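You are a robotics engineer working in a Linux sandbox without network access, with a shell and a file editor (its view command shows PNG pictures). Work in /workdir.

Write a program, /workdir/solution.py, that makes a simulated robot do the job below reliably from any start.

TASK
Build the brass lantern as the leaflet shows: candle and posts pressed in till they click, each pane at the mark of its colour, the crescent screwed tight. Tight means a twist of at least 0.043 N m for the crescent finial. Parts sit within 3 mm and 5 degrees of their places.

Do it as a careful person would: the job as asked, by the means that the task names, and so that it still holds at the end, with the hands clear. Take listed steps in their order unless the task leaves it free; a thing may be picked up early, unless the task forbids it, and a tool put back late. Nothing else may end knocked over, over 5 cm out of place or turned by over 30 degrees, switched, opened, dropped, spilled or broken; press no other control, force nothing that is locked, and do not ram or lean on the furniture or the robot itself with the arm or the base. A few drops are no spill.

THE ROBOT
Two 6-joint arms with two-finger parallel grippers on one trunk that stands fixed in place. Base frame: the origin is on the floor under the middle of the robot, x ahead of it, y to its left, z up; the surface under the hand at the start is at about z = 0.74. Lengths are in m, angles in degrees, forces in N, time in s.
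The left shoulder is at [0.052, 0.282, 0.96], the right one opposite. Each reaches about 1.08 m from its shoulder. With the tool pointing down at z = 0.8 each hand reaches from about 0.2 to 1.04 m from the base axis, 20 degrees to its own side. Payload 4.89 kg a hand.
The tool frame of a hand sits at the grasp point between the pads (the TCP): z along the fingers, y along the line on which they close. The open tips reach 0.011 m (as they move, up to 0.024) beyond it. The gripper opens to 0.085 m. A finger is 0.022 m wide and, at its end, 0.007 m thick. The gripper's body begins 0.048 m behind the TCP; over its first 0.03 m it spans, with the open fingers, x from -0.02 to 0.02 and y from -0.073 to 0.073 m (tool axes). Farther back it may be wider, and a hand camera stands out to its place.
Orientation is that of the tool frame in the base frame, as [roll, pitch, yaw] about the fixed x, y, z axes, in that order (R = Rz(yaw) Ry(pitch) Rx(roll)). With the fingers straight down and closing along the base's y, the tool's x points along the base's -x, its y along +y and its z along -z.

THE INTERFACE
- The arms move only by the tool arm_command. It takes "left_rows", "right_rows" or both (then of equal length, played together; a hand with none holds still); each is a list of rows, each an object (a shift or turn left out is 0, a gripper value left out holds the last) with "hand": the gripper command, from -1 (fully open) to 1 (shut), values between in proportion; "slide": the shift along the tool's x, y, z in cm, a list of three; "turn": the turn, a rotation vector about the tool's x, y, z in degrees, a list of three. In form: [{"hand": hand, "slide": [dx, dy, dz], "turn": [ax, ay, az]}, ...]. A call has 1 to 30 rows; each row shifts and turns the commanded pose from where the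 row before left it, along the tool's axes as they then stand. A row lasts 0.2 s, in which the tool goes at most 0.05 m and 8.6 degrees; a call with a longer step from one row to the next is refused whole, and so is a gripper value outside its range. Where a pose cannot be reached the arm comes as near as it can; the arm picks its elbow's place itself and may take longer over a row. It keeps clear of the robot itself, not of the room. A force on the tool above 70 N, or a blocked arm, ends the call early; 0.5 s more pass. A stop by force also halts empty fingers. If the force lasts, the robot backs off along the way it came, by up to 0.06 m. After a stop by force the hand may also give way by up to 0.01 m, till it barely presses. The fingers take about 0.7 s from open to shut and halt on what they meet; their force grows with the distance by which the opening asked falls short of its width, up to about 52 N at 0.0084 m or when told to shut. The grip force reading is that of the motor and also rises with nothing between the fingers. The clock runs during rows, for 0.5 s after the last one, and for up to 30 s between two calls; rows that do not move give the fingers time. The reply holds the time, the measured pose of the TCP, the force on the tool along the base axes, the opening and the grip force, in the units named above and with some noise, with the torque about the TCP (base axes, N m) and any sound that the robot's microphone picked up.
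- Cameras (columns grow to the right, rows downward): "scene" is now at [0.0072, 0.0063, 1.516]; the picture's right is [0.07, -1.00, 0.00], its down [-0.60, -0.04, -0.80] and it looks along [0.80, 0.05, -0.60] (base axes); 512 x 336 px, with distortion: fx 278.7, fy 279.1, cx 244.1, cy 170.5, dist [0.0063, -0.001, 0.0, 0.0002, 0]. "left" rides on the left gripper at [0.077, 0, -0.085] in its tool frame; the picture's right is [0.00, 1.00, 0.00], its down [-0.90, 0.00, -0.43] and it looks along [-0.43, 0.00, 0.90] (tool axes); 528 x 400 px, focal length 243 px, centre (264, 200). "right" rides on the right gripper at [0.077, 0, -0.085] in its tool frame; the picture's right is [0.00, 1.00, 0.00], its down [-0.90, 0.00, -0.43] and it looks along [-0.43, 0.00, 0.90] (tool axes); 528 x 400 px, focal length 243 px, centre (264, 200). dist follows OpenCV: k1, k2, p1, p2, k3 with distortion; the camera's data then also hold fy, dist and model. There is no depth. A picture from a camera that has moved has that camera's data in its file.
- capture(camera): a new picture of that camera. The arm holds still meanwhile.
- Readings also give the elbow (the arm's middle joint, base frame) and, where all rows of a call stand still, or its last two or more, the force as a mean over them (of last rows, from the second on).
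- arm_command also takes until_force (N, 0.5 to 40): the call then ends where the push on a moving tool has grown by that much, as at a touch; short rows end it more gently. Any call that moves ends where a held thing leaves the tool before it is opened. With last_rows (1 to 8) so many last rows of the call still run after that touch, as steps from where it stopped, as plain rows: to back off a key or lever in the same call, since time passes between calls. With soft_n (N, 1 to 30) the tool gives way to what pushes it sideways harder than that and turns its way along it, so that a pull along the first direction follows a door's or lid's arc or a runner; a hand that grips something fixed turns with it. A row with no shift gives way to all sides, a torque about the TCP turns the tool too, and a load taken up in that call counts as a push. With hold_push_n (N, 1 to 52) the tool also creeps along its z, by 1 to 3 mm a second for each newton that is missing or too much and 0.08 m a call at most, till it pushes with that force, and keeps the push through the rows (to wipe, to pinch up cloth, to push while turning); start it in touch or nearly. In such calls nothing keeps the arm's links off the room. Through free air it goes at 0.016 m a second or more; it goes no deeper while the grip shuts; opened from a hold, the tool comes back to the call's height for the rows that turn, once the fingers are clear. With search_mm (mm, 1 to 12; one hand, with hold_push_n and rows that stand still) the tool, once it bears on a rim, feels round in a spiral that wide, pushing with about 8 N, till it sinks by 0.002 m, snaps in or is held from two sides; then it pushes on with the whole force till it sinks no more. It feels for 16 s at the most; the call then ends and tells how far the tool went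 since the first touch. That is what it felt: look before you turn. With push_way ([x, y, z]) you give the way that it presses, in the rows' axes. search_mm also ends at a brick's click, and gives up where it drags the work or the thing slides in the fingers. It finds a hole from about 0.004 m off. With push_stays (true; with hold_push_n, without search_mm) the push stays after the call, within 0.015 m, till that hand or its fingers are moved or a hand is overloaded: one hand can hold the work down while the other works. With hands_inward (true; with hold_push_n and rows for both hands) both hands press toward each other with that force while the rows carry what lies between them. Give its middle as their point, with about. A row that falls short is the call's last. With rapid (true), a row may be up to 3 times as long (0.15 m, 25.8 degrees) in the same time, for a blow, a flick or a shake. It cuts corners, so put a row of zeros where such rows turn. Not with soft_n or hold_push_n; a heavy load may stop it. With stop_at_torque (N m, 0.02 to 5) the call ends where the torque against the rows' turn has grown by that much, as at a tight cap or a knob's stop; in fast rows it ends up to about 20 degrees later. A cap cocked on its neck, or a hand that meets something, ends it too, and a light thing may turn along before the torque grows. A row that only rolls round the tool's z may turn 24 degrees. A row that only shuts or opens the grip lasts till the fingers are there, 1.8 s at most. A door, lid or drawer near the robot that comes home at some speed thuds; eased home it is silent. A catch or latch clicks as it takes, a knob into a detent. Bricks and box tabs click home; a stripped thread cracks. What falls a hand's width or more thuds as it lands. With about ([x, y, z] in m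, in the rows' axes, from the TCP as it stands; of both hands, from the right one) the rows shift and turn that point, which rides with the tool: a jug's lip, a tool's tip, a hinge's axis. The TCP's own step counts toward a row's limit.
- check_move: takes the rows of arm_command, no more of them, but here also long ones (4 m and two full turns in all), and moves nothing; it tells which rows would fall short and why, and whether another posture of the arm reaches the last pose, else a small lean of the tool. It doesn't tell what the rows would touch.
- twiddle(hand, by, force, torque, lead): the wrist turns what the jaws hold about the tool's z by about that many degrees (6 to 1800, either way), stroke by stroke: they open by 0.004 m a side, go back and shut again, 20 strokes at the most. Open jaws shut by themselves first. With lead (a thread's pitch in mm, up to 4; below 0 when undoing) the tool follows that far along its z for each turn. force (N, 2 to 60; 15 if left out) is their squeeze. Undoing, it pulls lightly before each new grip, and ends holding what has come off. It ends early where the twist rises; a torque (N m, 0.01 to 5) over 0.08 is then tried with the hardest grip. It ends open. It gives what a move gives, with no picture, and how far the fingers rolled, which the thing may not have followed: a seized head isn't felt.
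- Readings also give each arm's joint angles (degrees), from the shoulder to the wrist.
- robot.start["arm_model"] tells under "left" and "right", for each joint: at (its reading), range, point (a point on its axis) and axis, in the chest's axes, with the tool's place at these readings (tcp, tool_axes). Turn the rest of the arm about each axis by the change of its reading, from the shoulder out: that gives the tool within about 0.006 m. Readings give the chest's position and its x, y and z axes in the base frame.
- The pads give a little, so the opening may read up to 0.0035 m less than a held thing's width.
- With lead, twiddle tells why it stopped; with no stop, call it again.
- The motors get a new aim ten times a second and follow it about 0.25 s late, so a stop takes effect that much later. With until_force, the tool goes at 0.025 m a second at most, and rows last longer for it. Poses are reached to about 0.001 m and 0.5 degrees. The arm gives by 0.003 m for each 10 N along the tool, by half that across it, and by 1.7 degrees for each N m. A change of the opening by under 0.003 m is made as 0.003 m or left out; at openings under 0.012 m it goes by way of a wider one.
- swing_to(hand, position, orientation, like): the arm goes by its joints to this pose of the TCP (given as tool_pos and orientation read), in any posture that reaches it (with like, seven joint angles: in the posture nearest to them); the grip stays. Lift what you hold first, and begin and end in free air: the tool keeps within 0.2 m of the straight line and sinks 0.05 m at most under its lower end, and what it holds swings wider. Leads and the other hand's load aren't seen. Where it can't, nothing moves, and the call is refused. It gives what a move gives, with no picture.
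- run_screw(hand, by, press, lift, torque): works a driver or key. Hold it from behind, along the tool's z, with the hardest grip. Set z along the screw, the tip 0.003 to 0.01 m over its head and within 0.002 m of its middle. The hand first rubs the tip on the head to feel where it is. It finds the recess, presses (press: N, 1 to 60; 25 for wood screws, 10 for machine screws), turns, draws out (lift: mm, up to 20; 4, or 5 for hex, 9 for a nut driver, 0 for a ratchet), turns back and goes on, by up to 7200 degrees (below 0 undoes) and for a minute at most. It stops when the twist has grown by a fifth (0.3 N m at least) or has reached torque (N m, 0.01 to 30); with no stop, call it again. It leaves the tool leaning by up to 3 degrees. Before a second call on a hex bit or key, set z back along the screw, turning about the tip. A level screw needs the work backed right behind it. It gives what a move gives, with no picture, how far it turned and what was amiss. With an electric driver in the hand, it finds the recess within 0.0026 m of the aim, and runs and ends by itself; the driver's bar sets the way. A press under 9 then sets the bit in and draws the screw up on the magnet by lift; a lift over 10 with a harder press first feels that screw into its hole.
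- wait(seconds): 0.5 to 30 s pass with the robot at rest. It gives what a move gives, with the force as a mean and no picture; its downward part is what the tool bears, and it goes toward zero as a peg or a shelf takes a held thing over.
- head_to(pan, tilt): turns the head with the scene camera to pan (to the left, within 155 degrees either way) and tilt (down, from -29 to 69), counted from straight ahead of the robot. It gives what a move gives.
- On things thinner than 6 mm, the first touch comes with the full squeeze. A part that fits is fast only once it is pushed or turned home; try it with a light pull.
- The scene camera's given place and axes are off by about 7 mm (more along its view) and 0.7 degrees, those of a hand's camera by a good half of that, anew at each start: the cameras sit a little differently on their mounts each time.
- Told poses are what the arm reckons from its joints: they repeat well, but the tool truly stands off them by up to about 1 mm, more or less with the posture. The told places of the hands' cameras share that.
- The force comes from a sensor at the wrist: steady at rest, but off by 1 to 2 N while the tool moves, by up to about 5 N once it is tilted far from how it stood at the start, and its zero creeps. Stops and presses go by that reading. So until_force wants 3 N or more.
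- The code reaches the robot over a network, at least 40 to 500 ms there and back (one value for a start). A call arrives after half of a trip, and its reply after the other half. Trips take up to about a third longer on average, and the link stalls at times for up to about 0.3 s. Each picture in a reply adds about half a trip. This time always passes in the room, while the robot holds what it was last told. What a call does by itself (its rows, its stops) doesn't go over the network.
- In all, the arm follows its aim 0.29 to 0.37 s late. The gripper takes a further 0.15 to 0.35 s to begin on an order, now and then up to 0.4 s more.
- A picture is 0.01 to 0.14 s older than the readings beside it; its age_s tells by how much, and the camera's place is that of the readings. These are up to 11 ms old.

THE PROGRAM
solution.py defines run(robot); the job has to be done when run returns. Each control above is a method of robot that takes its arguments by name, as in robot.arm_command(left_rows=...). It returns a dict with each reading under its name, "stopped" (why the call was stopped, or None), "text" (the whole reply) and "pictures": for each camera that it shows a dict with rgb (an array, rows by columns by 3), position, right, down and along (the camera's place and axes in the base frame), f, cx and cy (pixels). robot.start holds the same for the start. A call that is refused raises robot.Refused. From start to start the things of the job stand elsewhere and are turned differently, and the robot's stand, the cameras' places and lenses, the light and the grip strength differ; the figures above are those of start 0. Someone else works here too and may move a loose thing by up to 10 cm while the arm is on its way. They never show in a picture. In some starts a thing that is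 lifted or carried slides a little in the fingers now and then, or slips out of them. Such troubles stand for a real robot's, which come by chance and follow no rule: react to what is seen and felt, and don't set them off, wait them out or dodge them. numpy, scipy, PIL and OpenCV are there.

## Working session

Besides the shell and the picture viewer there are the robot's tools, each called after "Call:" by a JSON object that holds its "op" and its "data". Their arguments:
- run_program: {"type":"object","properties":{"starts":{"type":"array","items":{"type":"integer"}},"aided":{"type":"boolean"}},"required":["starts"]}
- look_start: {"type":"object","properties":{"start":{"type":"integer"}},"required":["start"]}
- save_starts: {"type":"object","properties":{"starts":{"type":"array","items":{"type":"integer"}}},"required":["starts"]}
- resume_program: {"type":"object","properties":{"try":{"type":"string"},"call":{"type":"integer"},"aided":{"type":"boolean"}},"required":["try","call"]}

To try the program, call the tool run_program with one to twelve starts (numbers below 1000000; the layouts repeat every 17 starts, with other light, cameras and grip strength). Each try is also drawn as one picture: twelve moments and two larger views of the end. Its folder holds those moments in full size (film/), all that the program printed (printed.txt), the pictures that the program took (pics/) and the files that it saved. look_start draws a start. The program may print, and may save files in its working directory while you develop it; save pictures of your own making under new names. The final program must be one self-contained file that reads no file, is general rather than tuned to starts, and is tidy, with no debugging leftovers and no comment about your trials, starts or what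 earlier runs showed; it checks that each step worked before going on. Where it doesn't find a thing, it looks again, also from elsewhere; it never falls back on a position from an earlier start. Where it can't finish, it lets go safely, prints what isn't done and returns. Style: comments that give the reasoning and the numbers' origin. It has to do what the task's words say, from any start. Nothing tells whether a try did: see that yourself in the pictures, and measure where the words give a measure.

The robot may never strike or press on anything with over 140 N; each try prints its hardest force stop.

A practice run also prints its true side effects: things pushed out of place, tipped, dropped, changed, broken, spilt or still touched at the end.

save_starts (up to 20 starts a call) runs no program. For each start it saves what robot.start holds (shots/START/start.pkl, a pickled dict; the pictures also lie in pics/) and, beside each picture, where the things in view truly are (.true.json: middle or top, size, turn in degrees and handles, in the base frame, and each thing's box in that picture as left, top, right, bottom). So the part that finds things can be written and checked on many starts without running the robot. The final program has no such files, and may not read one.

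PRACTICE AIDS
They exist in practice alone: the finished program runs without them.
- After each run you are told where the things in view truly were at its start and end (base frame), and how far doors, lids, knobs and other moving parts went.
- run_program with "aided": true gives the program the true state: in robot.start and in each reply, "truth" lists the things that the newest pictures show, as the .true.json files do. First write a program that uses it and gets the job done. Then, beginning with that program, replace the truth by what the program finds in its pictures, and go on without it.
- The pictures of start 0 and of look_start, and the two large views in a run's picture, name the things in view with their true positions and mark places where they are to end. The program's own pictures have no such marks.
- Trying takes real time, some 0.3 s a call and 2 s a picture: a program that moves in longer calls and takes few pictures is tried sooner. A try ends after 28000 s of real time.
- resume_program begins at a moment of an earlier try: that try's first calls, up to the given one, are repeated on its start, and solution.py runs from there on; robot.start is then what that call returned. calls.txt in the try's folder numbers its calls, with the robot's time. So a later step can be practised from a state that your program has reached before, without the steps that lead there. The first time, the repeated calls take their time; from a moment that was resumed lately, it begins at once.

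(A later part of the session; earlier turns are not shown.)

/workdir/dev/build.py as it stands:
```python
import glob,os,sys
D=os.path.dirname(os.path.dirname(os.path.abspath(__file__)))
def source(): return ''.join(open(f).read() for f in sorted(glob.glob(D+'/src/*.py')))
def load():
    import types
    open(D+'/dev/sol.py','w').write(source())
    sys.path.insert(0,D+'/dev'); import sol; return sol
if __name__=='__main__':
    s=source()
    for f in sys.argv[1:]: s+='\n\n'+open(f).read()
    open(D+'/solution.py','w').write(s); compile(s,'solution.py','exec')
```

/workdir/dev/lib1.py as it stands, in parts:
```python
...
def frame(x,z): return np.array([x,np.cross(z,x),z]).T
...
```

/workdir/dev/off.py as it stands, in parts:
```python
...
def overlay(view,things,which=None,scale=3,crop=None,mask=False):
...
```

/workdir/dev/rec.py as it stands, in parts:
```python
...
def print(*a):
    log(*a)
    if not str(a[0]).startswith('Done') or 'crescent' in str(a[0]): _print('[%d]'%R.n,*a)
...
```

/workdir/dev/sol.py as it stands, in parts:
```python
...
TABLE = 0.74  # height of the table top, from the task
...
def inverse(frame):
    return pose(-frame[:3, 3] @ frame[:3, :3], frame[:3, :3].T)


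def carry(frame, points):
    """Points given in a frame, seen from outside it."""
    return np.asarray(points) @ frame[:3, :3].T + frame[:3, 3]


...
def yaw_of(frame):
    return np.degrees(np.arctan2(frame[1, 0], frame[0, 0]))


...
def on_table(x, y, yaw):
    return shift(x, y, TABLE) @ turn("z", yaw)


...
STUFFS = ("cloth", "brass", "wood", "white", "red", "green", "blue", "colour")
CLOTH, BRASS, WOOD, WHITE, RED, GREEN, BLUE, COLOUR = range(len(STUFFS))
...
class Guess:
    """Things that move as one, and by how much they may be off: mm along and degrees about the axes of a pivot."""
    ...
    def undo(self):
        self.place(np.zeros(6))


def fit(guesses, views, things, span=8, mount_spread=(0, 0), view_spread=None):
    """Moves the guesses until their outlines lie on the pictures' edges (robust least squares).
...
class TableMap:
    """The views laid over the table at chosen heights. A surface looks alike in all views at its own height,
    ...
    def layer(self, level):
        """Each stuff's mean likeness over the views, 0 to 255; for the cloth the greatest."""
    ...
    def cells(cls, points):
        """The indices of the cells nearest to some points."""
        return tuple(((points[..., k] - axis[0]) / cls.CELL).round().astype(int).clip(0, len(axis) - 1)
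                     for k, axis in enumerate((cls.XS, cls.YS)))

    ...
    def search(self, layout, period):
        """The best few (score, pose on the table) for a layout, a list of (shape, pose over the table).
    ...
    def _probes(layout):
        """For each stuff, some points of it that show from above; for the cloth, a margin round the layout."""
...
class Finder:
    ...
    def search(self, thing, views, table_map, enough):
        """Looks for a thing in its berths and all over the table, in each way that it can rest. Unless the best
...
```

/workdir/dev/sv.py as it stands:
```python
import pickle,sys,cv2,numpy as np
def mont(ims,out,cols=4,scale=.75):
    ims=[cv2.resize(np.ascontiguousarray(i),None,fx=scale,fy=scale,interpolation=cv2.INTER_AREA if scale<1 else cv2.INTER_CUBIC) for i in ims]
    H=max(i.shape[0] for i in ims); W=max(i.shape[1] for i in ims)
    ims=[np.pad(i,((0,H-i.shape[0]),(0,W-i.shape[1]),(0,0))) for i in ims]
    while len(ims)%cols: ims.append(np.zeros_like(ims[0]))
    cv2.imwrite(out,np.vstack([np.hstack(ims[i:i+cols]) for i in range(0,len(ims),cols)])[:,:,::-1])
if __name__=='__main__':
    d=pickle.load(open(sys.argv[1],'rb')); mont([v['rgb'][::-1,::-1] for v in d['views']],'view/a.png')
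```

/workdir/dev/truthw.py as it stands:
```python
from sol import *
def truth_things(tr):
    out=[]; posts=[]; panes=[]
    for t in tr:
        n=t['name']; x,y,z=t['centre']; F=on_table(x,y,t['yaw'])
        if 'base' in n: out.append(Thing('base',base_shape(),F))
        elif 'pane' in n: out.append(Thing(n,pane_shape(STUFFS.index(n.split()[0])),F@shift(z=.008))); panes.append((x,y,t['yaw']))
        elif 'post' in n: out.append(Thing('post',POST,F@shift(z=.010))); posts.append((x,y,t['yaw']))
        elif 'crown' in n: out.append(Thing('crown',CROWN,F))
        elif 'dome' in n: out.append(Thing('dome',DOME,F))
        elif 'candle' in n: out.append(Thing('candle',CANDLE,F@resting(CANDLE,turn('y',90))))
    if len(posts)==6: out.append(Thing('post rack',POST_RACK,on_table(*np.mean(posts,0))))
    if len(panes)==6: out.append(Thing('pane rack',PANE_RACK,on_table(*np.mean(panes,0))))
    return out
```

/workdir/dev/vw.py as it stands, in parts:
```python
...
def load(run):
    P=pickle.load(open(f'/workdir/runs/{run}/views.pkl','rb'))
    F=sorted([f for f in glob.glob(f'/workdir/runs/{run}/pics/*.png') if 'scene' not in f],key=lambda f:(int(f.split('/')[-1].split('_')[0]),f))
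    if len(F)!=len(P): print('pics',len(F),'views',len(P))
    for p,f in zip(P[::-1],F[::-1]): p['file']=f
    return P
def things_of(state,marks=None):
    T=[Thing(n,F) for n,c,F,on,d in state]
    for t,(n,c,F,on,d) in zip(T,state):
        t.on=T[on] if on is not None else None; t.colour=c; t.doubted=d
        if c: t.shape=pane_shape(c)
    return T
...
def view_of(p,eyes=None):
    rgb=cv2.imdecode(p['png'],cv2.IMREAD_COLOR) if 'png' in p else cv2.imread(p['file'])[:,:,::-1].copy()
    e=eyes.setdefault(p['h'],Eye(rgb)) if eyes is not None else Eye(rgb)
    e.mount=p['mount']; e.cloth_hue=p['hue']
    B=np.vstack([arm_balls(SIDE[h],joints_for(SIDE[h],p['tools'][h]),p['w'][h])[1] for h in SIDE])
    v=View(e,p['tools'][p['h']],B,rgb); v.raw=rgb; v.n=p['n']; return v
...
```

```bash
cd /workdir && sed -n '/^\[48[0-9]/,$p' runs/024_start57/log.txt | cut -c1-300
```

```text
[484 920s]  check pane 0.7 [[('pane', 82, 0.51), ('base', 1141, 0.62)]] truth (array([0.1, 0.9, 0.7]), 0)
[491 934s] pick pane right tilt 0 w 3.5 [] F [ 0.2  0.  -0.3]
[492 939s] STOP stopped in row 1 (right hand): the held thing left the tool; the commanded pose is now the measured one
[492 939s] Trying again: the pane slipped out of the right hand.
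[500 952s] search pane [ 811.8 -341.9  798.5] [(200, 0.08), (186, 0.06), (214, 0.07), (182, 0.1), (209, 0.05), (215, 0.03), (143, 0.17), (131, 0.69), (138, 0.06), (132, 0.06), (111, 0.03), (0, 0.0)]
[508 966s] pick pane right tilt 4 w 4.3 [] F [ 0.1  0.  -0.5]
[509 976s] STOP stopped in row 21 (right hand): the held thing left the tool; the commanded pose is now the measured one
[509 976s] Trying again: the pane slipped out of the right hand.
[519 992s] search pane [ 674.2 -126.6  742.3] [(347, 0.86), (345, 0.86), (347, 0.87), (344, 0.87), (152, 0.0), (238, 0.02), (167, 0.02), (268, 0.05), (196, 0.04), (90, 0.12)]
[519 992s] choose pane  [ 673.6 -126.9  742.3] axis [0.78, -0.62, 0.0] [(341, 0.86), (341, 0.86), (68, 0.07), (68, 0.07), (72, 0.11), (79, 0.11), (81, 0.09), (77, 0.1)] truth (array([ 0.4, -0.1, -0.3]), 90)
[525 1009s] choose pane  [ 673.4 -127.3  742.3] axis [0.78, -0.62, 0.0] [(660, 0.89), (661, 0.88)] truth (array([ 0.6,  0.3, -0.3]), 90)
[533 1026s] pick pane right tilt 0 w 40.8 [] F [ 0.4  0.  -0.5]
[540 1049s]  measure True rough [-0.1  0.7  0.2 -0.6 -0.   0.1] base [0. 0. 0.] 308/0.94 308/0.95 308/0.95 291/0.36 308/0.95 308/0.94 309/0.94 311/0.88 310/0.66 301/0.21 [] truth (array([-0.1,  0.7, -0.8]), 135)
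[544 1056s]  close pane True [(18.4, [-1.6, -1.0, -2.7]), (18.4, [-1.4, -0.9, -3.2]), (4.3, [-0.9, 1.3, -3.1])]
[548 1072s] STOP stopped in row 25 (left hand): the held thing left the tool; the commanded pose is now the measured one
[548 1072s] Trying again: the pane slipped out of the left hand.
[559 1095s] search pane [ 757.8 -110.7  742.2] [(354, 0.86), (355, 0.86), (42, 0.03), (149, 0.01), (112, 0.08), (160, 0.17), (191, 0.07), (78, 0.22)]
[559 1095s] choose pane  [ 757.5 -110.8  742.3] axis [1.0, -0.06, 0.0] [(352, 0.86), (353, 0.86), (107, 0.04), (108, 0.04), (102, 0.06), (103, 0.06), (105, 0.07), (103, 0.06)] truth (array([ 0.5, -0.2, -0.3]), 90)
[565 1110s] choose pane  [ 757.7 -109.9  742.3] axis [1.0, -0.07, -0.0] [(593, 0.84), (592, 0.84)] truth (array([ 0.3, -1.1, -0.3]), 90)
[573 1127s] pick pane right tilt 0 w 40.8 [] F [ 0.5  0.1 -0.7]
[574 1143s] STOP stopped in row 18 (right hand): the held thing left the tool; the commanded pose is now the measured one
[574 1143s] Trying again: the pane slipped out of the right hand.
[584 1162s] search pane [ 797.1 -117.4  742.2] [(392, 0.87), (389, 0.87), (22, 0.12), (154, 0.02), (85, 0.02), (263, 0.07), (228, 0.16), (64, 0.3)]
[584 1162s] choose pane  [ 796.9 -117.6  742.3] axis [0.6, -0.8, -0.0] [(389, 0.87), (388, 0.87), (105, 0.04), (104, 0.03), (119, 0.06), (89, 0.02), (118, 0.06), (121, 0.06), (100, 0.06), (102, 0.06)] truth (array([ 0.1,  0.6, -0.3]), 90)
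[592 1175s] choose pane  [ 796.8 -117.3  742.3] axis [0.6, -0.8, -0.0] [(821, 0.87), (822, 0.87)] truth (array([ 0.2,  0.3, -0.3]), 90)
[600 1190s] pick pane right tilt 0 w 40.8 [] F [ 0.5  0.1 -0.9]
[606 1216s]  measure True rough [-0.3  0.1 -0.2 -0.5 -0.  -0.5] base [0. 0. 0.] 335/0.89 339/0.89 335/0.89 306/0.35 339/0.89 335/0.89 339/0.89 335/0.89 331/0.78 369/0.27 [] truth (array([-0.1,  0.6, -1.1]), 45)
[610 1224s]  close pane True [(18.1, [-2.0, -1.4, -3.3]), (18.1, [-1.9, -1.1, -2.7]), (4.3, [-0.9, 0.3, -2.3])]
[620 1252s]  measure True rough [ 0.2  0.9 -0.3 -0.1 -0.  -1.1] base [1.  1.2 0.1] 126/0.84 131/0.82 112/0.72 109/0.61 130/0.78 125/0.83 126/0.42 122/0.44 95/0.29 145/0.30 [('base', 882, 0.62)] truth (array([-0.6, -0.4, -0.2]), 0)
[624 1262s]  measure True fine [-0.1  0.   0.1  0.  -0.1  0. ] base [-0.6  0.  -0. ] 56/0.81 [('base', 799, 0.61)] truth (array([-0.3, -0.9, -0. ]), 1)
[641 1288s]  press (np.True_, False) start [0.7 0.5] (-0.4 -0.4 13.0|-0 1 5) (-0.2 -0.5 12.8|-0 0 6) (-0.0 0.3 9.4|-0 -0 2) (-0.1 0.2 9.2|0 0 4) (-0.3 -0.2 7.6|-0 -0 2) (-0.4 -0.2 6.5|-0 0 3) (-0.4 -0.2 6.2|-0 0 4) (0.4 -0.4 4.4|-1 0 2) (0.2 -0.5 4.1|-1 0 3) (-0.2 -0.4 2.8|-0 0 3) (-0.2 -0.4 2.7|-0 
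[646 1294s]  check pane 1.3 [[('pane', 59, 0.52), ('base', 759, 0.6)]] truth (array([ 0.6, -0.5, -0.1]), 3)
[654 1310s] pick pane right tilt 0 w 4.3 [] F [ 0.4  0.5 -1. ]
[660 1326s]  measure True rough [ 0.6 -0.3  0.1 -0.1 -0.1  0.3] base [-1.6 -0.7 -0.2] 176/0.66 176/0.66 177/0.67 165/0.50 176/0.66 175/0.66 175/0.57 184/0.61 101/0.26 171/0.23 [('base', 1345, 0.66)] truth (array([ 0.1,  1. , -0.2]), 0)
[664 1336s]  measure True fine [-0.3 -0.1  0.4 -0.   0.1  0. ] base [ 0.1 -0.4  0. ] 107/0.50 [('base', 1236, 0.54)] truth (array([ 0.4,  0.6, -0.4]), 0)
[672 1351s]  press (np.True_, False) start [0.2 0.5] (-0.1 0.1 0.4|-1 0 4) (-0.4 0.1 0.5|0 -0 4)
[677 1357s]  check pane 0.3 [[('pane', 86, 0.59), ('base', 1180, 0.56)]] truth (array([-0.3,  0.6,  0.5]), 0)
[677 1357s] Done: panes.
[677 1357s] cpu 208 mem 352
[685 1374s] pick crown left tilt 12 w 25.9 [] F [-0.1 -0.6 -0.8]
[690 1393s]  measure True rough [ 0.3  1.4 -0.1 -0.4 -0.1  0.1] base [-0.3  0.7 -0. ] 241/0.78 242/0.77 237/0.50 223/0.24 241/0.76 240/0.77 240/0.76 247/0.41 184/0.20 196/0.20 [('base', 608, 0.47)] truth (array([ 0.8, -1.1,  0.8]), 0)
[694 1400s]  measure True fine [-0.  0. -0. -0.  0.  0.] base [-0.1  0.2  0.1] 220/0.74 [('base', 622, 0.61)] truth (array([ 1.1, -1.3,  0.5]), 0)
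[699 1411s]  press (np.True_, False) start [0.1 0. ] (0.7 0.5 0.0|0 1 3)
[704 1418s]  check crown 0.9 [[('crown', 249, 0.79), ('base', 510, 0.51)]] truth (array([ 0.3, -1.7,  0.3]), 0)
[704 1418s] Done: crown.
[704 1418s] cpu 222 mem 352
[712 1432s] pick dome right tilt 12 w 20.8 [] F [ 0.6  0.1 -2.1]
[718 1453s]  measure True rough [ 2.8 -2.  -1.9 -1.3 -2.   0.2] base [-0.  -1.1 -0.1] 139/0.54 135/0.54 147/0.56 101/0.14 146/0.56 135/0.52 124/0.39 133/0.45 155/0.09 169/0.34 [('base', 532, 0.58)] truth (array([-0.6, -0.6,  0.1]), 0)
[722 1462s]  measure True fine [-0.2  0.1 -0.1  0.1  0.1 -0.2] base [-0.1 -0.2  0. ] 85/0.53 [('base', 538, 0.67)] truth (array([-0.4, -0.8,  0.8]), 2)
[734 1481s]  press (False, False) start [-0.4 -0. ] (0.0 0.1 6.3|1 1 4) (0.5 0.4 5.9|1 1 6) (0.6 0.2 5.9|0 2 6) (1.0 0.8 5.3|1 2 8) (0.9 0.8 5.2|2 2 10) (1.3 1.2 5.1|0 1 6)
[736 1483s] Trying again: the dome didn't go in.
[740 1486s]  measure True rough [-1.3  0.7 -0.3  1.   1.7  1.5] base [0.4 0.4 0.1] 113/0.54 114/0.55 112/0.50 76/0.05 127/0.60 112/0.53 125/0.33 113/0.45 153/0.08 164/0.39 [('base', 503, 0.58)] truth (array([-1.2, -0.2,  1.2]), 4)
[744 1494s]  measure True fine [-0.3  0.4  0.1  0.2  0.1 -0.2] base [-0.9  0.3  0.1] 92/0.56 [('base', 578, 0.6)] truth (array([-1.4, -0.2,  1.1]), 2)
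[756 1513s]  press (False, False) start [-0.8  0.5] (-0.1 0.1 6.3|0 -0 1) (0.0 -0.0 6.2|1 -0 4) (0.3 0.4 5.9|1 0 6) (0.9 0.6 5.5|1 0 7) (0.9 0.7 5.4|2 -0 9) (0.8 0.6 5.4|1 0 6)
[769 1533s]  press (False, False) start [-0.2  0.2] (0.1 0.4 5.2|2 -0 4) (0.3 0.5 5.1|1 0 6) (0.6 0.7 4.9|1 0 8) (0.6 0.5 4.9|1 2 8) (1.0 1.0 4.3|2 1 9) (1.0 0.8 4.3|1 2 6)
[782 1552s]  press (False, False) start [0.6 0.1] (-0.1 0.7 7.0|-0 0 4) (-0.2 0.8 6.9|-0 0 6) (-0.2 0.8 6.9|0 1 6) (-0.2 1.0 6.7|-0 1 7) (-0.3 0.8 6.7|-1 2 9) (-0.2 1.0 6.6|0 1 6)
[795 1571s]  press (False, False) start [0.1 0.4] (0.7 0.1 5.7|0 1 4) (0.8 0.2 5.6|0 1 6) (1.1 0.4 5.4|0 1 7) (1.2 0.4 5.3|0 1 7) (1.2 0.4 5.3|1 1 9) (1.5 0.6 5.2|0 1 6)
[808 1590s]  press (False, False) start [-0.8  0.1] (-0.5 -0.0 6.7|0 1 4) (-0.6 0.1 6.6|-0 1 6) (-0.6 0.3 6.4|-0 1 7) (-0.5 0.3 6.4|-0 1 8) (-0.4 0.5 6.2|-0 1 9) (-0.3 0.3 6.3|0 1 6)
[820 1607s]  press (False, False) start [-0.5 -0.9] (0.5 -0.1 6.0|-0 1 4) (0.4 -0.0 5.9|-0 0 5) (0.4 0.1 5.8|-1 1 7) (0.4 0.7 5.8|-1 1 9) (0.6 0.6 5.9|0 0 4)
[832 1625s]  press (False, False) start [0.4 0.2] (-0.0 -0.2 5.7|-0 0 4) (-0.0 -0.1 5.6|-0 0 6) (-0.0 -0.1 5.6|-0 0 6) (-0.0 0.1 5.5|-1 0 8) (0.1 0.1 5.5|-0 -0 6)
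[845 1644s]  press (False, False) start [-0.3  0.7] (0.4 -0.3 4.6|2 0 4) (0.6 -0.2 4.5|1 1 6) (0.8 -0.1 4.4|1 1 8) (0.8 -0.1 4.4|1 1 8) (0.9 -0.1 4.3|0 -0 10) (0.9 -0.1 4.3|1 0 6)
[857 1662s]  press (False, False) start [ 0.1 -0.5] (-0.6 0.3 6.1|-0 0 4) (-0.5 0.2 6.1|0 -0 6) (-0.4 0.2 6.2|-0 0 8) (-0.3 0.4 6.0|-1 1 9) (-0.1 0.3 6.1|0 -0 4)
[870 1681s]  press (False, False) start [ 0.4 -0.1] (0.5 -0.2 5.8|2 -1 4) (0.7 -0.4 5.6|2 -1 6) (0.7 -0.3 5.5|2 -0 6) (1.0 -0.2 5.3|2 -0 8) (1.5 0.3 5.0|2 -0 9) (1.5 0.1 5.0|1 2 5)
[882 1699s]  press (False, False) start [-0.   0.1] (0.3 0.1 6.3|-1 1 4) (0.1 0.4 6.1|-1 1 6) (0.0 0.5 6.1|-1 1 8) (0.0 0.5 6.1|-1 1 8) (-0.1 0.7 6.0|-2 1 10) (0.1 0.6 6.0|-1 0 7)
[893 1714s]  press (False, False) start [-0.3 -0.3] (0.4 -0.3 6.0|0 0 2) (0.2 -0.4 6.0|-1 -0 6) (0.2 -0.4 6.0|-1 0 8) (0.3 -0.5 6.0|-0 0 5)
[905 1732s]  press (False, False) start [-0.8  0.3] (-0.0 0.8 5.8|0 0 4) (-0.0 0.8 5.8|0 0 4) (-0.0 0.9 5.7|0 1 6) (0.5 1.2 5.6|-1 2 9) (0.4 0.7 5.7|1 2 4)
[907 1735s] Trying again: the dome didn't go in.
[911 1737s]  measure True rough [-6.4  2.8  0.9  2.1  5.2 -2.8] base [ 0.1 -0.  -0.3] 115/0.54 117/0.53 113/0.48 74/0.05 144/0.44 116/0.51 133/0.29 116/0.47 156/0.09 169/0.36 [('base', 532, 0.57)] truth (array([ 0.1, -0.1,  0.3]), 7)
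[915 1746s]  measure True fine [ 0.3  0.1 -0.3 -0.   0.1 -0. ] base [-0.5  0.3  0.3] 100/0.47 [('base', 601, 0.59)] truth (array([-1. , -0.5,  0.3]), 1)
[925 1762s]  press (False, False) start [ 0.5 -0.2] (0.4 -0.1 4.4|1 0 4) (0.4 -0.1 4.3|0 -0 7) (0.4 -0.1 4.3|0 -0 8) (0.5 -0.1 4.3|1 -0 4)
[937 1779s]  press (False, False) start [0.  0.4] (-0.3 0.1 4.8|0 -1 3) (-0.1 -0.2 4.4|1 -2 4) (0.0 -0.5 4.1|1 -2 6) (0.0 -0.5 4.0|0 -1 8) (0.0 -0.5 4.0|0 -1 4)
[949 1797s]  press (False, False) start [-0.9 -1.1] (-0.3 -0.4 7.4|-1 0 4) (-0.4 -0.3 7.3|-0 0 6) (-0.5 -0.2 7.2|-1 0 8) (-0.7 -0.1 7.0|-1 0 9) (-0.5 -0.3 7.2|0 -0 4)
[962 1816s]  press (False, False) start [-0.2  0.4] (1.3 0.4 4.4|1 -0 1) (1.0 0.4 4.4|3 -0 4) (1.6 0.5 4.0|2 -1 5) (1.9 0.4 3.6|1 -0 7) (2.1 0.6 3.5|0 -0 9) (2.2 0.7 3.4|1 -0 5)
[973 1832s]  press (False, False) start [ 0.6 -0.2] (0.3 0.3 4.3|0 -0 6) (0.4 0.3 4.3|-0 -0 7) (0.5 0.4 4.2|-1 -0 9) (0.4 0.1 4.2|0 2 6)
[984 1848s]  press (np.True_, False) start [ 0.5 -0.4] (0.5 -0.0 3.2|2 1 3) (0.8 -0.0 0.8|1 0 0) (0.3 -0.2 -0.2|1 -0 4) (0.4 -0.3 -0.1|0 0 2)
[989 1854s]  check dome 0.9 [[('dome', 62, 0.41), ('base', 626, 0.6)]] truth (array([-0.1,  0.1,  0.9]), 0)
[989 1854s] Done: dome.
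[989 1854s] cpu 250 mem 352
[997 1868s] pick finial right tilt 2 w 22.7 [] F [ 0.4 -0.2 -1.1]
[1003 1886s]  measure True rough [-0.5 -1.5 -0.3 -1.9  0.3  0.6] base [0. 0. 0.] 171/0.75 166/0.75 165/0.75 161/0.71 167/0.74 171/0.75 165/0.75 165/0.74 178/0.53 157/0.74 [] truth None
[1007 1893s]  close finial True [(24.0, [-0.9, -1.3, -3.5]), (24.0, [-1.1, -1.4, -3.4]), (4.1, [-1.5, -3.3, -2.5])]
[1017 1921s]  measure True rough [ 0.6  1.1  0.   0.8  0.1 -0. ] base [-1.7 -0.4  0.3] 40/0.81 42/0.83 41/0.79 46/0.38 38/0.82 40/0.82 41/0.80 39/0.81 33/0.16 62/0.11 [('base', 404, 0.78)] truth None
[1021 1932s]  measure True fine [-0.3 -0.   0.1 -0.   0.  -0. ] base [0.2 0.1 0.1] 13/0.92 [('base', 455, 0.67)] truth None
[1029 1944s]  press (np.True_, False) start [-0.6  0.3] (0.7 0.4 -0.8|0 1 4) (0.7 0.4 -0.8|0 1 4)
[1086 2079s] STOP stopped in row 10 (left hand): the torque grew by the amount asked; the commanded pose is now the measured one
[1090 2085s]  tight True 0.19 0.9721
[1095 2091s]  check finial 1.3 [[('finial', 63, 0.79), ('base', 459, 0.75)]] truth None
[1095 2091s] Done: crescent.
[1095 2091s] cpu 264 mem 352
```

```bash
cd /workdir/dev && cat calls.py; python calls.py 024_start57 486 493; python calls.py 024_start57 503 510;  python calls.py 024_start57 543 549; python calls.py 024_start57 568 575; python calls.py 024_start63 513 521; python calls.py 024_start63 536 556; python calls.py 024_start67 376 382
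```

```text
import pickle,numpy as np,sys
np.set_printoptions(precision=1,suppress=True,linewidth=200)
C=pickle.load(open(f'../runs/{sys.argv[1]}/calls.pkl','rb')); lo,hi=int(sys.argv[2]),int(sys.argv[3])
for c in C:
    if lo<=c['n']<=hi:
        h='left' if 'left_rows' in c['k'] else 'right'; r=c['r']; rows=c['k'][h+'_rows']
        print(c['n'],h[0],len(rows),'%.0fs'%r['clock'],np.array(r[h+'_tool_pos'])*1e3,r[h+'_orientation'],r[h+'_ft_force'],r[h+'_ft_torque'],r[h+'_width'],r.get('heard',''),(r['stopped'] or '')[:18],{k:v for k,v in c['k'].items() if 'rows' not in k})
        if len(sys.argv)>4: print('     ',' '.join('%.0f'%(10*np.linalg.norm(x.get('slide',[0]))) for x in rows))
487 r 1 926s [ 809.1 -342.9  889. ] [179.8, -0.1, -114.5] [0.5, -0.1, 0.2] [-0.01, 0.08, 0.01] 0.0181   {}
488 r 8 929s [ 809.9 -343.2  850.6] [-179.7, 0.1, -114.0] [0.5, 0.2, 0.3] [-0.05, 0.09, 0.0] 0.0181   {'until_force': 4}
489 r 4 930s [ 810.2 -343.   845. ] [179.8, -0.1, -114.5] [0.5, -0.1, 0.2] [0.0, 0.08, -0.03] 0.0181   {'until_force': 4}
490 r 1 932s [ 810.3 -343.   845. ] [179.8, -0.1, -114.5] [0.3, 0.0, 0.3] [-0.01, 0.07, -0.02] 0.0043   {}
491 r 6 934s [ 810.2 -343.1  874.7] [179.8, -0.1, -114.5] [0.2, 0.0, -0.3] [-0.01, 0.03, 0.0] 0.0035   {}
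492 r 28 939s [ 804.6 -336.8  875.4] [179.9, -0.1, -114.5] [0.7, 0.0, 0.0] [0.0, 0.1, 0.0] 0.0  stopped in row 1 ( {}
493 r 13 943s [ 549.7 -339.7 1019.8] [179.8, 0.1, -179.9] [0.4, -0.2, -0.5] [0.01, 0.06, 0.01] 0.0   {}
504 r 1 958s [ 818.3 -343.9  889.7] [176.1, -0.8, -114.3] [0.3, -0.1, 0.2] [-0.01, 0.03, 0.01] 0.0181   {}
505 r 8 961s [ 815.  -343.1  851.8] [176.1, -0.8, -114.8] [0.6, -0.1, -0.4] [0.01, 0.11, 0.0] 0.0181   {'until_force': 4}
506 r 4 962s [ 815.  -343.1  845.1] [176.2, -0.8, -114.8] [0.3, 0.3, -0.2] [-0.04, 0.06, 0.0] 0.0181   {'until_force': 4}
507 r 1 964s [ 815.1 -343.2  845.1] [176.3, -0.8, -114.3] [0.9, 0.0, 0.1] [-0.09, 0.01, 0.01] 0.0043   {}
508 r 6 966s [ 815.2 -343.3  875. ] [176.2, -0.8, -114.3] [0.1, 0.0, -0.5] [-0.02, 0.04, -0.01] 0.0043   {}
509 r 28 976s [ 654.4 -132.6  882.8] [178.6, 0.2, -81.0] [0.8, 0.0, -0.4] [-0.01, 0.13, -0.01] 0.0  stopped in row 21  {}
510 r 16 980s [ 550.  -339.9 1019.8] [179.8, 0.2, -179.8] [0.5, 0.2, -0.3] [-0.03, 0.08, -0.01] 0.0   {}
543 l 3 1054s [882.3 -43.6 874.3] [135.3, 0.1, -0.2] [-1.4, -0.9, -3.2] [-0.22, -0.15, 0.18] 0.0184   {'until_force': 4}
544 l 1 1056s [882.4 -43.1 874. ] [135.3, 0.1, -0.2] [-0.9, 1.3, -3.1] [-0.23, -0.13, 0.14] 0.0043   {}
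545 r 10 1059s [881.7 -91.6 853.7] [179.9, -45.0, 90.2] [-0.7, 1.3, 0.1] [-0.13, -0.08, -0.06] 0.0456   {}
546 r 1 1060s [881.7 -91.6 853.7] [179.9, -45.0, 90.2] [-0.8, 1.2, 0.1] [-0.12, -0.09, -0.07] 0.0567   {}
547 r 5 1062s [ 881.7 -130.6  893.4] [179.9, -45.0, 90.2] [-0.9, 1.6, -0.1] [-0.15, -0.09, -0.08] 0.0567   {}
548 l 30 1072s [ 761.7 -101.9  871.3] [174.6, 12.3, 91.9] [-1.4, -0.3, -1.4] [0.01, -0.2, 0.09] 0.0  stopped in row 25  {}
549 l 22 1078s [ 549.8  340.2 1019.2] [-180.0, 0.0, -180.0] [-0.4, -0.1, -0.4] [0.03, -0.04, 0.03] 0.0   {}
569 r 1 1119s [ 743.5 -109.3  808.7] [-179.9, -0.1, -3.7] [0.5, 0.3, 0.2] [-0.06, 0.07, 0.0] 0.0524   {}
570 r 8 1122s [ 742.5 -109.3  768.3] [179.7, 0.3, -3.7] [0.6, 0.3, -0.3] [-0.04, 0.1, 0.01] 0.0524   {'until_force': 4}
571 r 3 1123s [ 742.4 -109.5  763.6] [-179.7, -0.2, -3.7] [0.7, -0.1, 0.0] [-0.01, 0.1, 0.0] 0.0524   {'until_force': 4}
572 r 1 1125s [ 742.4 -109.5  763.7] [-179.7, -0.2, -3.7] [-0.1, 0.3, 2.5] [-0.02, -0.09, 0.0] 0.0408   {}
573 r 6 1127s [ 742.3 -109.4  792.4] [-179.7, -0.2, -3.7] [0.5, 0.1, -0.7] [-0.02, 0.09, -0.01] 0.0408   {}
574 r 30 1143s [ 799.8 -109.9  821.4] [-179.0, 11.0, -69.2] [0.1, 0.9, 0.1] [-0.12, 0.02, 0.01] 0.0197  stopped in row 18  {}
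575 r 18 1148s [ 550.2 -340.3 1020. ] [-179.9, -0.1, 179.8] [0.5, 0.3, -0.2] [-0.05, 0.09, 0.01] 0.0   {}
514 r 1 1026s [ 905.9 -195.7  889.2] [-179.7, 0.4, -108.9] [0.4, -0.2, 0.4] [0.0, 0.05, -0.04] 0.0181   {}
515 r 8 1029s [ 906.2 -194.8  849.8] [179.8, 0.2, -108.9] [0.9, -0.4, 0.7] [0.03, 0.15, -0.04] 0.0181   {'until_force': 4}
516 r 3 1030s [ 907.3 -195.1  844.8] [-179.9, -0.3, -108.4] [0.9, -0.1, 0.1] [-0.02, 0.12, -0.01] 0.0181   {'until_force': 4}
517 r 1 1032s [ 907.3 -195.1  844.8] [-179.9, -0.2, -108.4] [0.8, 0.2, 0.5] [-0.05, 0.12, -0.01] 0.0044   {}
518 r 6 1034s [ 907.  -194.9  874.6] [-179.9, -0.3, -108.4] [0.8, -0.6, -1.1] [0.07, 0.11, -0.04] 0.0044   {}
519 r 30 1045s [ 660.7 -152.9  883.8] [180.0, -0.1, 163.5] [1.0, -0.3, -0.1] [0.02, 0.14, -0.04] 0.0044   {}
520 r 4 1047s [ 651.  -114.6  885.3] [-179.8, -0.1, 150.3] [1.0, 0.2, 0.3] [-0.07, 0.13, -0.04] 0.0  stopped in row 4 ( {}
521 r 9 1049s [ 549.4 -340.2 1019.4] [-180.0, 0.2, 179.9] [1.3, 0.1, -0.3] [-0.05, 0.17, -0.04] 0.0   {}
536 r 1 1074s [ 654.2 -110.   810.9] [179.5, 8.0, -119.8] [0.8, 0.2, 0.4] [-0.08, 0.12, -0.02] 0.0522   {}
537 r 8 1076s [ 658.4 -105.3  771.9] [179.7, 8.2, -119.2] [1.1, 0.1, 0.0] [-0.04, 0.17, -0.03] 0.0522   {'until_force': 4}
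538 r 4 1078s [ 657.1 -104.6  765.8] [179.5, 8.6, -119.7] [1.0, 0.0, 0.0] [-0.03, 0.13, -0.01] 0.0522   {'until_force': 4}
539 r 1 1080s [ 657.1 -104.6  766. ] [179.5, 8.6, -119.7] [1.1, 0.1, 0.3] [-0.04, 0.14, 0.0] 0.0407   {}
540 r 6 1082s [ 657.5 -104.5  795.5] [179.5, 8.6, -119.7] [1.2, -0.5, -0.9] [0.05, 0.14, -0.02] 0.0407   {}
541 l 19 1087s [ 550.4  339.9 1019.9] [179.8, 0.1, 180.0] [0.4, 0.9, -0.7] [-0.12, 0.0, 0.0] 0.0851   {}
542 l 7 1091s [ 459.8  420.  1100.3] [180.0, 0.0, 179.8] [0.3, 1.6, -0.9] [-0.21, 0.0, -0.02] 0.0851   {}
543 l 8 1095s [ 550.6  339.7 1019.9] [-180.0, -0.3, -179.7] [0.2, 1.3, -0.7] [-0.19, 0.0, -0.01] 0.0851   {}
544 l 7 1100s [ 459.5  420.8 1100.1] [-179.8, 0.0, 179.8] [0.1, 1.2, -0.7] [-0.15, -0.02, -0.01] 0.0851   {}
545 l 8 1104s [ 550.7  339.9 1019.7] [179.9, 0.1, 179.9] [-0.2, 0.8, -0.8] [-0.12, -0.06, -0.01] 0.0851   {}
546 l 7 1108s [ 459.9  420.3 1100.2] [180.0, 0.1, -179.7] [-0.1, 1.0, -1.1] [-0.14, -0.06, -0.02] 0.0851   {}
547 r 26 1116s [ 724.2 -446.   815.4] [-179.9, -14.2, -119.8] [0.1, 0.2, 0.1] [-0.04, 0.02, -0.02] 0.0407   {}
548 r 1 1117s [ 724.2 -446.3  815.3] [179.8, -13.8, -119.7] [0.2, 0.3, -0.2] [-0.06, 0.04, -0.02] 0.0407   {}
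549 r 1 1118s [ 724.2 -445.1  816.3] [-179.9, -14.2, -119.8] [0.2, -0.6, -0.3] [0.05, 0.02, -0.05] 0.0407   {}
550 r 1 1119s [ 724.4 -446.1  815.3] [179.8, -13.8, -119.7] [0.0, 0.0, -0.3] [-0.02, 0.01, -0.03] 0.0407   {}
551 r 30 1126s [ 725.1 -445.1  771.5] [-179.8, -14.2, -119.8] [0.2, -0.1, -0.4] [-0.02, 0.03, -0.04] 0.0407   {'until_force': 4.0}
552 r 7 1128s [ 725.4 -444.7  764.3] [-179.8, -14.2, -119.8] [0.7, -1.0, 0.5] [0.08, 0.1, -0.05] 0.0407  stopped in row 7 ( {'until_force': 4.0}
553 r 10 1132s [ 725.3 -444.6  764.3] [-179.8, -14.2, -119.3] [-0.1, -0.5, 0.6] [0.04, -0.02, -0.02] 0.0451   {}
554 r 1 1133s [ 725.3 -444.6  764.3] [-179.8, -14.2, -119.3] [-0.1, -0.5, 0.5] [0.05, -0.02, -0.03] 0.0522   {}
555 r 5 1135s [ 731.5 -432.3  817.4] [-179.8, -14.2, -119.3] [0.0, -0.2, -0.3] [0.0, 0.01, -0.04] 0.0522   {}
556 r 14 1139s [ 550.5 -339.  1019.8] [-179.9, 0.0, 179.6] [1.7, -0.4, 0.2] [0.04, 0.22, -0.03] 0.0522   {}
376 r 1 685s [ 885.3 -259.8  889.5] [-179.9, -0.3, -89.3] [-0.2, 0.6, 0.2] [-0.1, -0.03, 0.0] 0.0179   {}
377 r 8 688s [ 885.3 -259.4  850.3] [180.0, 0.2, -89.3] [0.1, 0.5, 0.6] [-0.07, -0.01, -0.01] 0.0179   {'until_force': 4}
378 r 3 689s [ 885.2 -259.6  844.2] [180.0, 0.2, -88.8] [0.3, 0.7, 0.6] [-0.09, -0.02, -0.01] 0.0179   {'until_force': 4}
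379 r 1 690s [ 885.2 -259.6  844.1] [180.0, 0.2, -88.8] [-0.1, 0.5, 0.6] [-0.06, -0.07, -0.01] 0.0043   {}
380 r 5 692s [ 885.6 -259.4  874.8] [180.0, 0.2, -88.8] [-0.3, 0.8, -0.7] [-0.11, -0.06, -0.02] 0.0043   {}
381 r 30 699s [ 794.7 -250.6  875.9] [179.8, -0.2, -93.1] [0.0, 0.8, 0.3] [-0.13, -0.03, 0.0] 0.0  stopped in row 9 ( {}
382 r 16 703s [ 549.8 -339.6 1020. ] [-179.9, 0.0, 179.7] [0.2, 0.7, 0.1] [-0.11, -0.02, -0.02] 0.0   {}
```

```bash
cd /workdir/dev && python vw.py 024_start54 2 6 10 14 16 18 20 22 24 26 28 46 -k 4 --raw
```

```text
3 left
5 left
9 left
13 left
16 right
18 right
20 right
22 right
24 right
26 right
28 right
46 right
```

View /workdir/view/a.png

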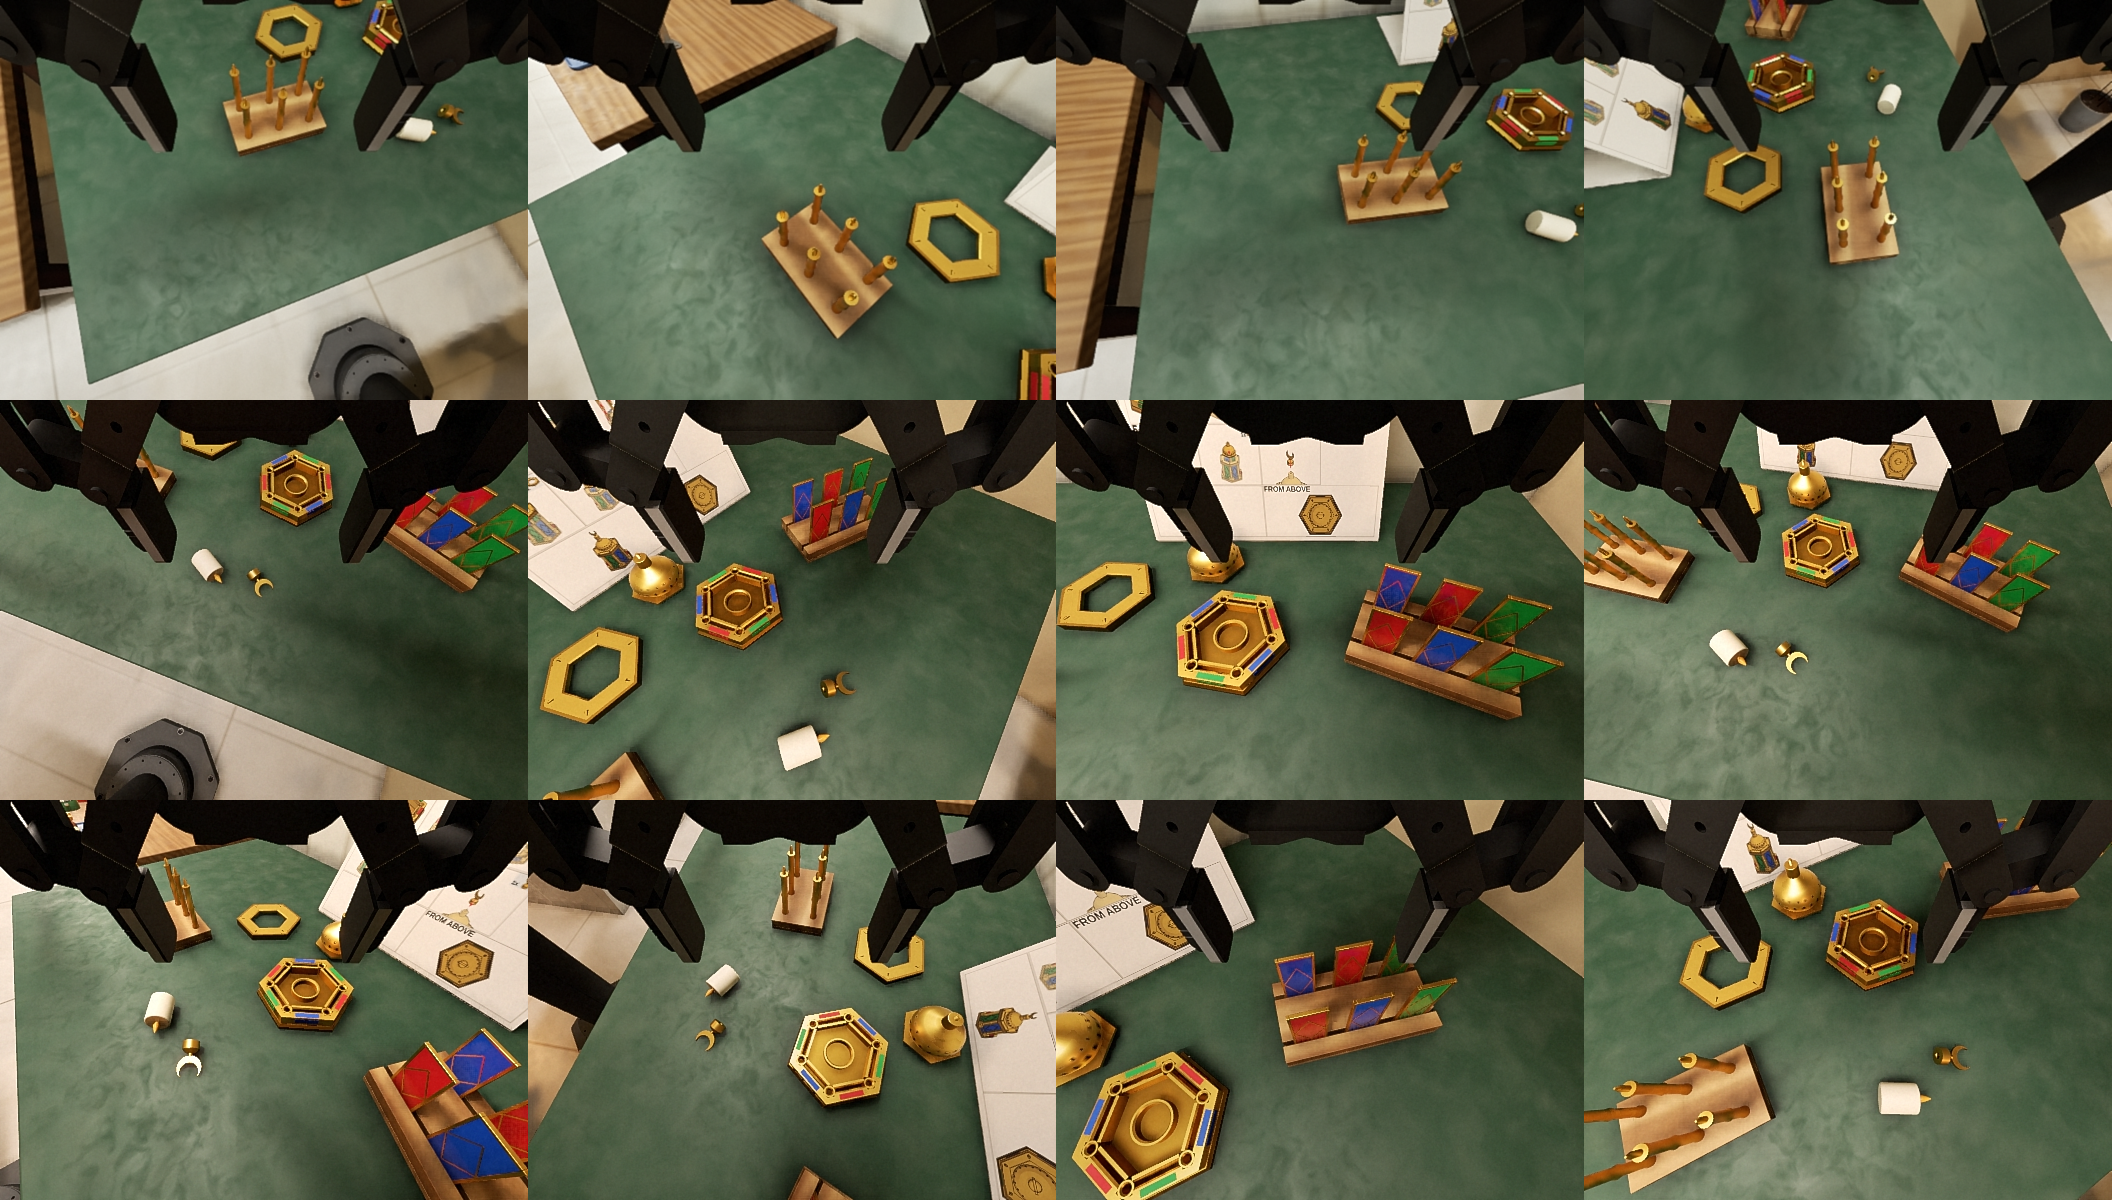

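```bash
cd /workdir/dev && export OMP_NUM_THREADS=1 OPENBLAS_NUM_THREADS=1 && cat off.py | head -50; cat > t30.py <<'EOF'
from vw import *
run=sys.argv[1]; n=int(sys.argv[2])
P=load(run); eyes={}
V=[view_of(p,eyes) for p in P if p['n']<=n]
q=P[-1]; T=things_of(q['state'])
for h in eyes: eyes[h].mount=[p for p in P if p['h']==h][-1]['mount']
rack=T[2]; group=[rack]+[t for t in T if t.on is rack]; known=[t for t in T if t not in group]
print('rack now',rack.frame[:2,3],yaw_of(rack.frame))
local=[inverse(rack.frame)@m.frame for m in group]
M=TableMap(V,known)
layout=[(m.shape,w) for m,w in zip(group,local)]
pr=M._probes(layout); print({STUFFS[k]:len(v) for k,v in pr.items()})
def sc(spot):
    out={}
    for s,pts in pr.items():
        W=carry(spot,pts); i,j=M.cells(W); lv=((W[:,2]-TABLE)/M.LAYER).round().astype(int)
        out[STUFFS[s]]=round(float(np.mean([M.layer(l)[s,a+M.PAD,b+M.PAD] for a,b,l in zip(i,j,lv)])/255),2)
    return out
for s,spot in M.search(layout,180): print(round(float(s),2),spot[:2,3].round(3),round(yaw_of(spot)),sc(spot))
true=on_table(.897,-.448,-111); print('true',sc(true))
for m,w in zip(group,local): m.frame=true@w
for v in V:
    g=Guess(group,(0,0,0,0,0,0)); fit([g],[v],T,3); print(v.n,g.points,round(g.support,2),end=' | '); g.undo()
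ims=[overlay(v,T,None,1) for v in V if v.n in(18,20,22,28)]
for l,s in((0,CLOTH),(3,WOOD),(8,COLOUR),(3,BRASS)):
    a=M.layer(l)[s,50:-50,50:-50][::-1,::-1]; ims.append(np.dstack([cv2.resize(a,(528,400))]*3))
mont(ims,'/workdir/view/a.png',4,1)
EOF
python t30.py 024_start54 28
```

```text
import build,pickle,glob,time,sys; build.load()
from sol import *
from truthw import *
from sv import mont
np.set_printoptions(precision=2,suppress=True,linewidth=170)
SIDE={'right':1,'left':-1}
def survey_views(f):
    d=pickle.load(open(f,'rb')); eyes={v['h']:Eye(v['rgb']) for v in d['views'][:2]}; V=[]
    for v in d['views']:
        s=SIDE[v['h']]; T=pose(v['p'],v['R']); O=pose(*v['other'])
        V.append(View(eyes[v["h"]],T,np.vstack([arm_balls(s,joints_for(s,T),v['w'])[1],arm_balls(-s,joints_for(-s,O),.085)[1]]),v["rgb"])); V[-1].rgb=v['rgb']
    return V,eyes,d['truth']
def overlay(view,things,which=None,scale=3,crop=None,mask=False):
    im=cv2.resize(view.raw,None,fx=scale,fy=scale,interpolation=cv2.INTER_CUBIC); P=[]
    if mask:
        m=cv2.resize(np.isfinite(view.robot_depth).astype(np.uint8),None,fx=scale,fy=scale,interpolation=cv2.INTER_NEAREST); im[m>cv2.erode(m,np.ones((3,3)))]=(255,0,255)
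    for t in which or things:
        o=Outline(view,view.camera,t,things)
        if not len(o.points): continue
        off,w=pick_edges(o.scan(view,3),np.zeros(len(o.points)),1); P.append(o.pixels)
        for p,a,b in zip(o.pixels,off,w):
            q=((p+.5)*scale-.5).round().astype(int); im[q[1]:q[1]+2,q[0]:q[0]+2]=(255,255,255) if b>.5 and abs(a)<1 else (0,255,255) if b>.5 else (255,0,255)
    if crop and P:
        P=np.vstack(P); c=(P.min(0)+P.max(0))/2; lo=(np.clip(c-crop,0,np.array([528,400])-2*crop)*scale).astype(int); im=im[lo[1]:lo[1]+2*crop*scale,lo[0]:lo[0]+2*crop*scale]
    return im[::-1,::-1]
def classes(view):
    col=np.array([(0,70,70),(255,220,0),(255,128,200),(255,255,255),(255,0,0),(0,255,0),(60,60,255)],np.float32)
    return np.clip(np.einsum('khw,kc->hwc',view.eye.likeness(view.rgb)[:7],col),0,255).astype(np.uint8)[::-1,::-1]
LAY={'base':([(base_shape(),np.eye(4))],60),'post rack':([(POST_RACK,np.eye(4))]+[(POST,h) for h in POST_HOLES],180),'pane rack':([(PANE_RACK,np.eye(4))]+[(pane_shape(),h) for h in PANE_GROOVES],180),
 'crown':([(CROWN,np.eye(4))],60),'dome':([(DOME,np.eye(4))],60),'candle':([(CANDLE,resting(CANDLE,turn('y',90)))],360),'finial':([(FINIAL,resting(FINIAL,turn('x',-105)))],360)}
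def pkl_view(f,eyes):
    d=pickle.load(open(f,'rb')); h=list(d['pictures'])[0]; rgb=d['pictures'][h]['rgb']; B=[]; T={}
    for k,s in SIDE.items():
        T[k]=pose(d[k+'_tool_pos'],Rotation.from_euler('xyz',d[k+'_orientation'],degrees=True).as_matrix()); B.append(arm_balls(s,joints_for(s,T[k]),d[k+'_width'])[1])
    if h not in eyes: eyes[h]=Eye(rgb)
    v=View(eyes[h],T[h],np.vstack(B),rgb); v.rgb=rgb; v.tools=T; return v
def resid(views,thing,things,key,minn=6):
    R={}
    for v in views:
        o=Outline(v,v.camera,thing,things)
        if not len(o.points): continue
        off,w=pick_edges(o.scan(v,4),np.zeros(len(o.points)),1.5); d=v.project(carry(thing.frame,o.points))[1]
        for p,a,b,c,i,ou in zip(o.points*1e3,off,w,d,o.inside,o.outside):
            R.setdefault(key(p,i,ou),[]).append((a*c/243*1e3,b))
    for k in sorted(R):
        a=np.array(R[k]); g=a[a[:,1]>.5,0]
        if len(g)>=minn: print('   ',k,'n',len(a),'good',len(g),'out mm %.2f  mad %.2f'%(np.median(g),np.median(abs(g-np.median(g)))))
rack now [ 0.95 -0.43] 157.22966209406707
{'brass': 50, 'wood': 50, 'colour': 50, 'cloth': 50}
0.23 [ 0.89 -0.4 ] 162 {'brass': 0.13, 'wood': 0.39, 'colour': 0.6, 'cloth': 0.85}
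0.2 [ 0.94 -0.43] 150 {'brass': 0.13, 'wood': 0.43, 'colour': 0.69, 'cloth': 0.78}
0.2 [ 0.89 -0.39] 144 {'brass': 0.17, 'wood': 0.37, 'colour': 0.49, 'cloth': 0.8}
0.19 [ 0.86 -0.49] 126 {'brass': 0.26, 'wood': 0.43, 'colour': 0.48, 'cloth': 0.7}
0.19 [ 0.94 -0.41] 168 {'brass': 0.11, 'wood': 0.42, 'colour': 0.51, 'cloth': 0.8}
0.19 [ 0.95 -0.43] 132 {'brass': 0.14, 'wood': 0.33, 'colour': 0.54, 'cloth': 0.8}
true {'brass': 0.28, 'wood': 0.59, 'colour': 0.92, 'cloth': 0.6}
0 28 0.96 | 0 237 0.6 | 3 0 0.0 | 5 0 0.0 | 7 0 0.0 | 9 0 0.0 | 11 48 0.63 | 13 0 0.0 | 16 202 0.66 | 18 232 0.69 | 20 484 0.72 | 22 287 0.69 | 24 347 0.78 | 26 30 1.0 | 28 383 0.63 | 
```

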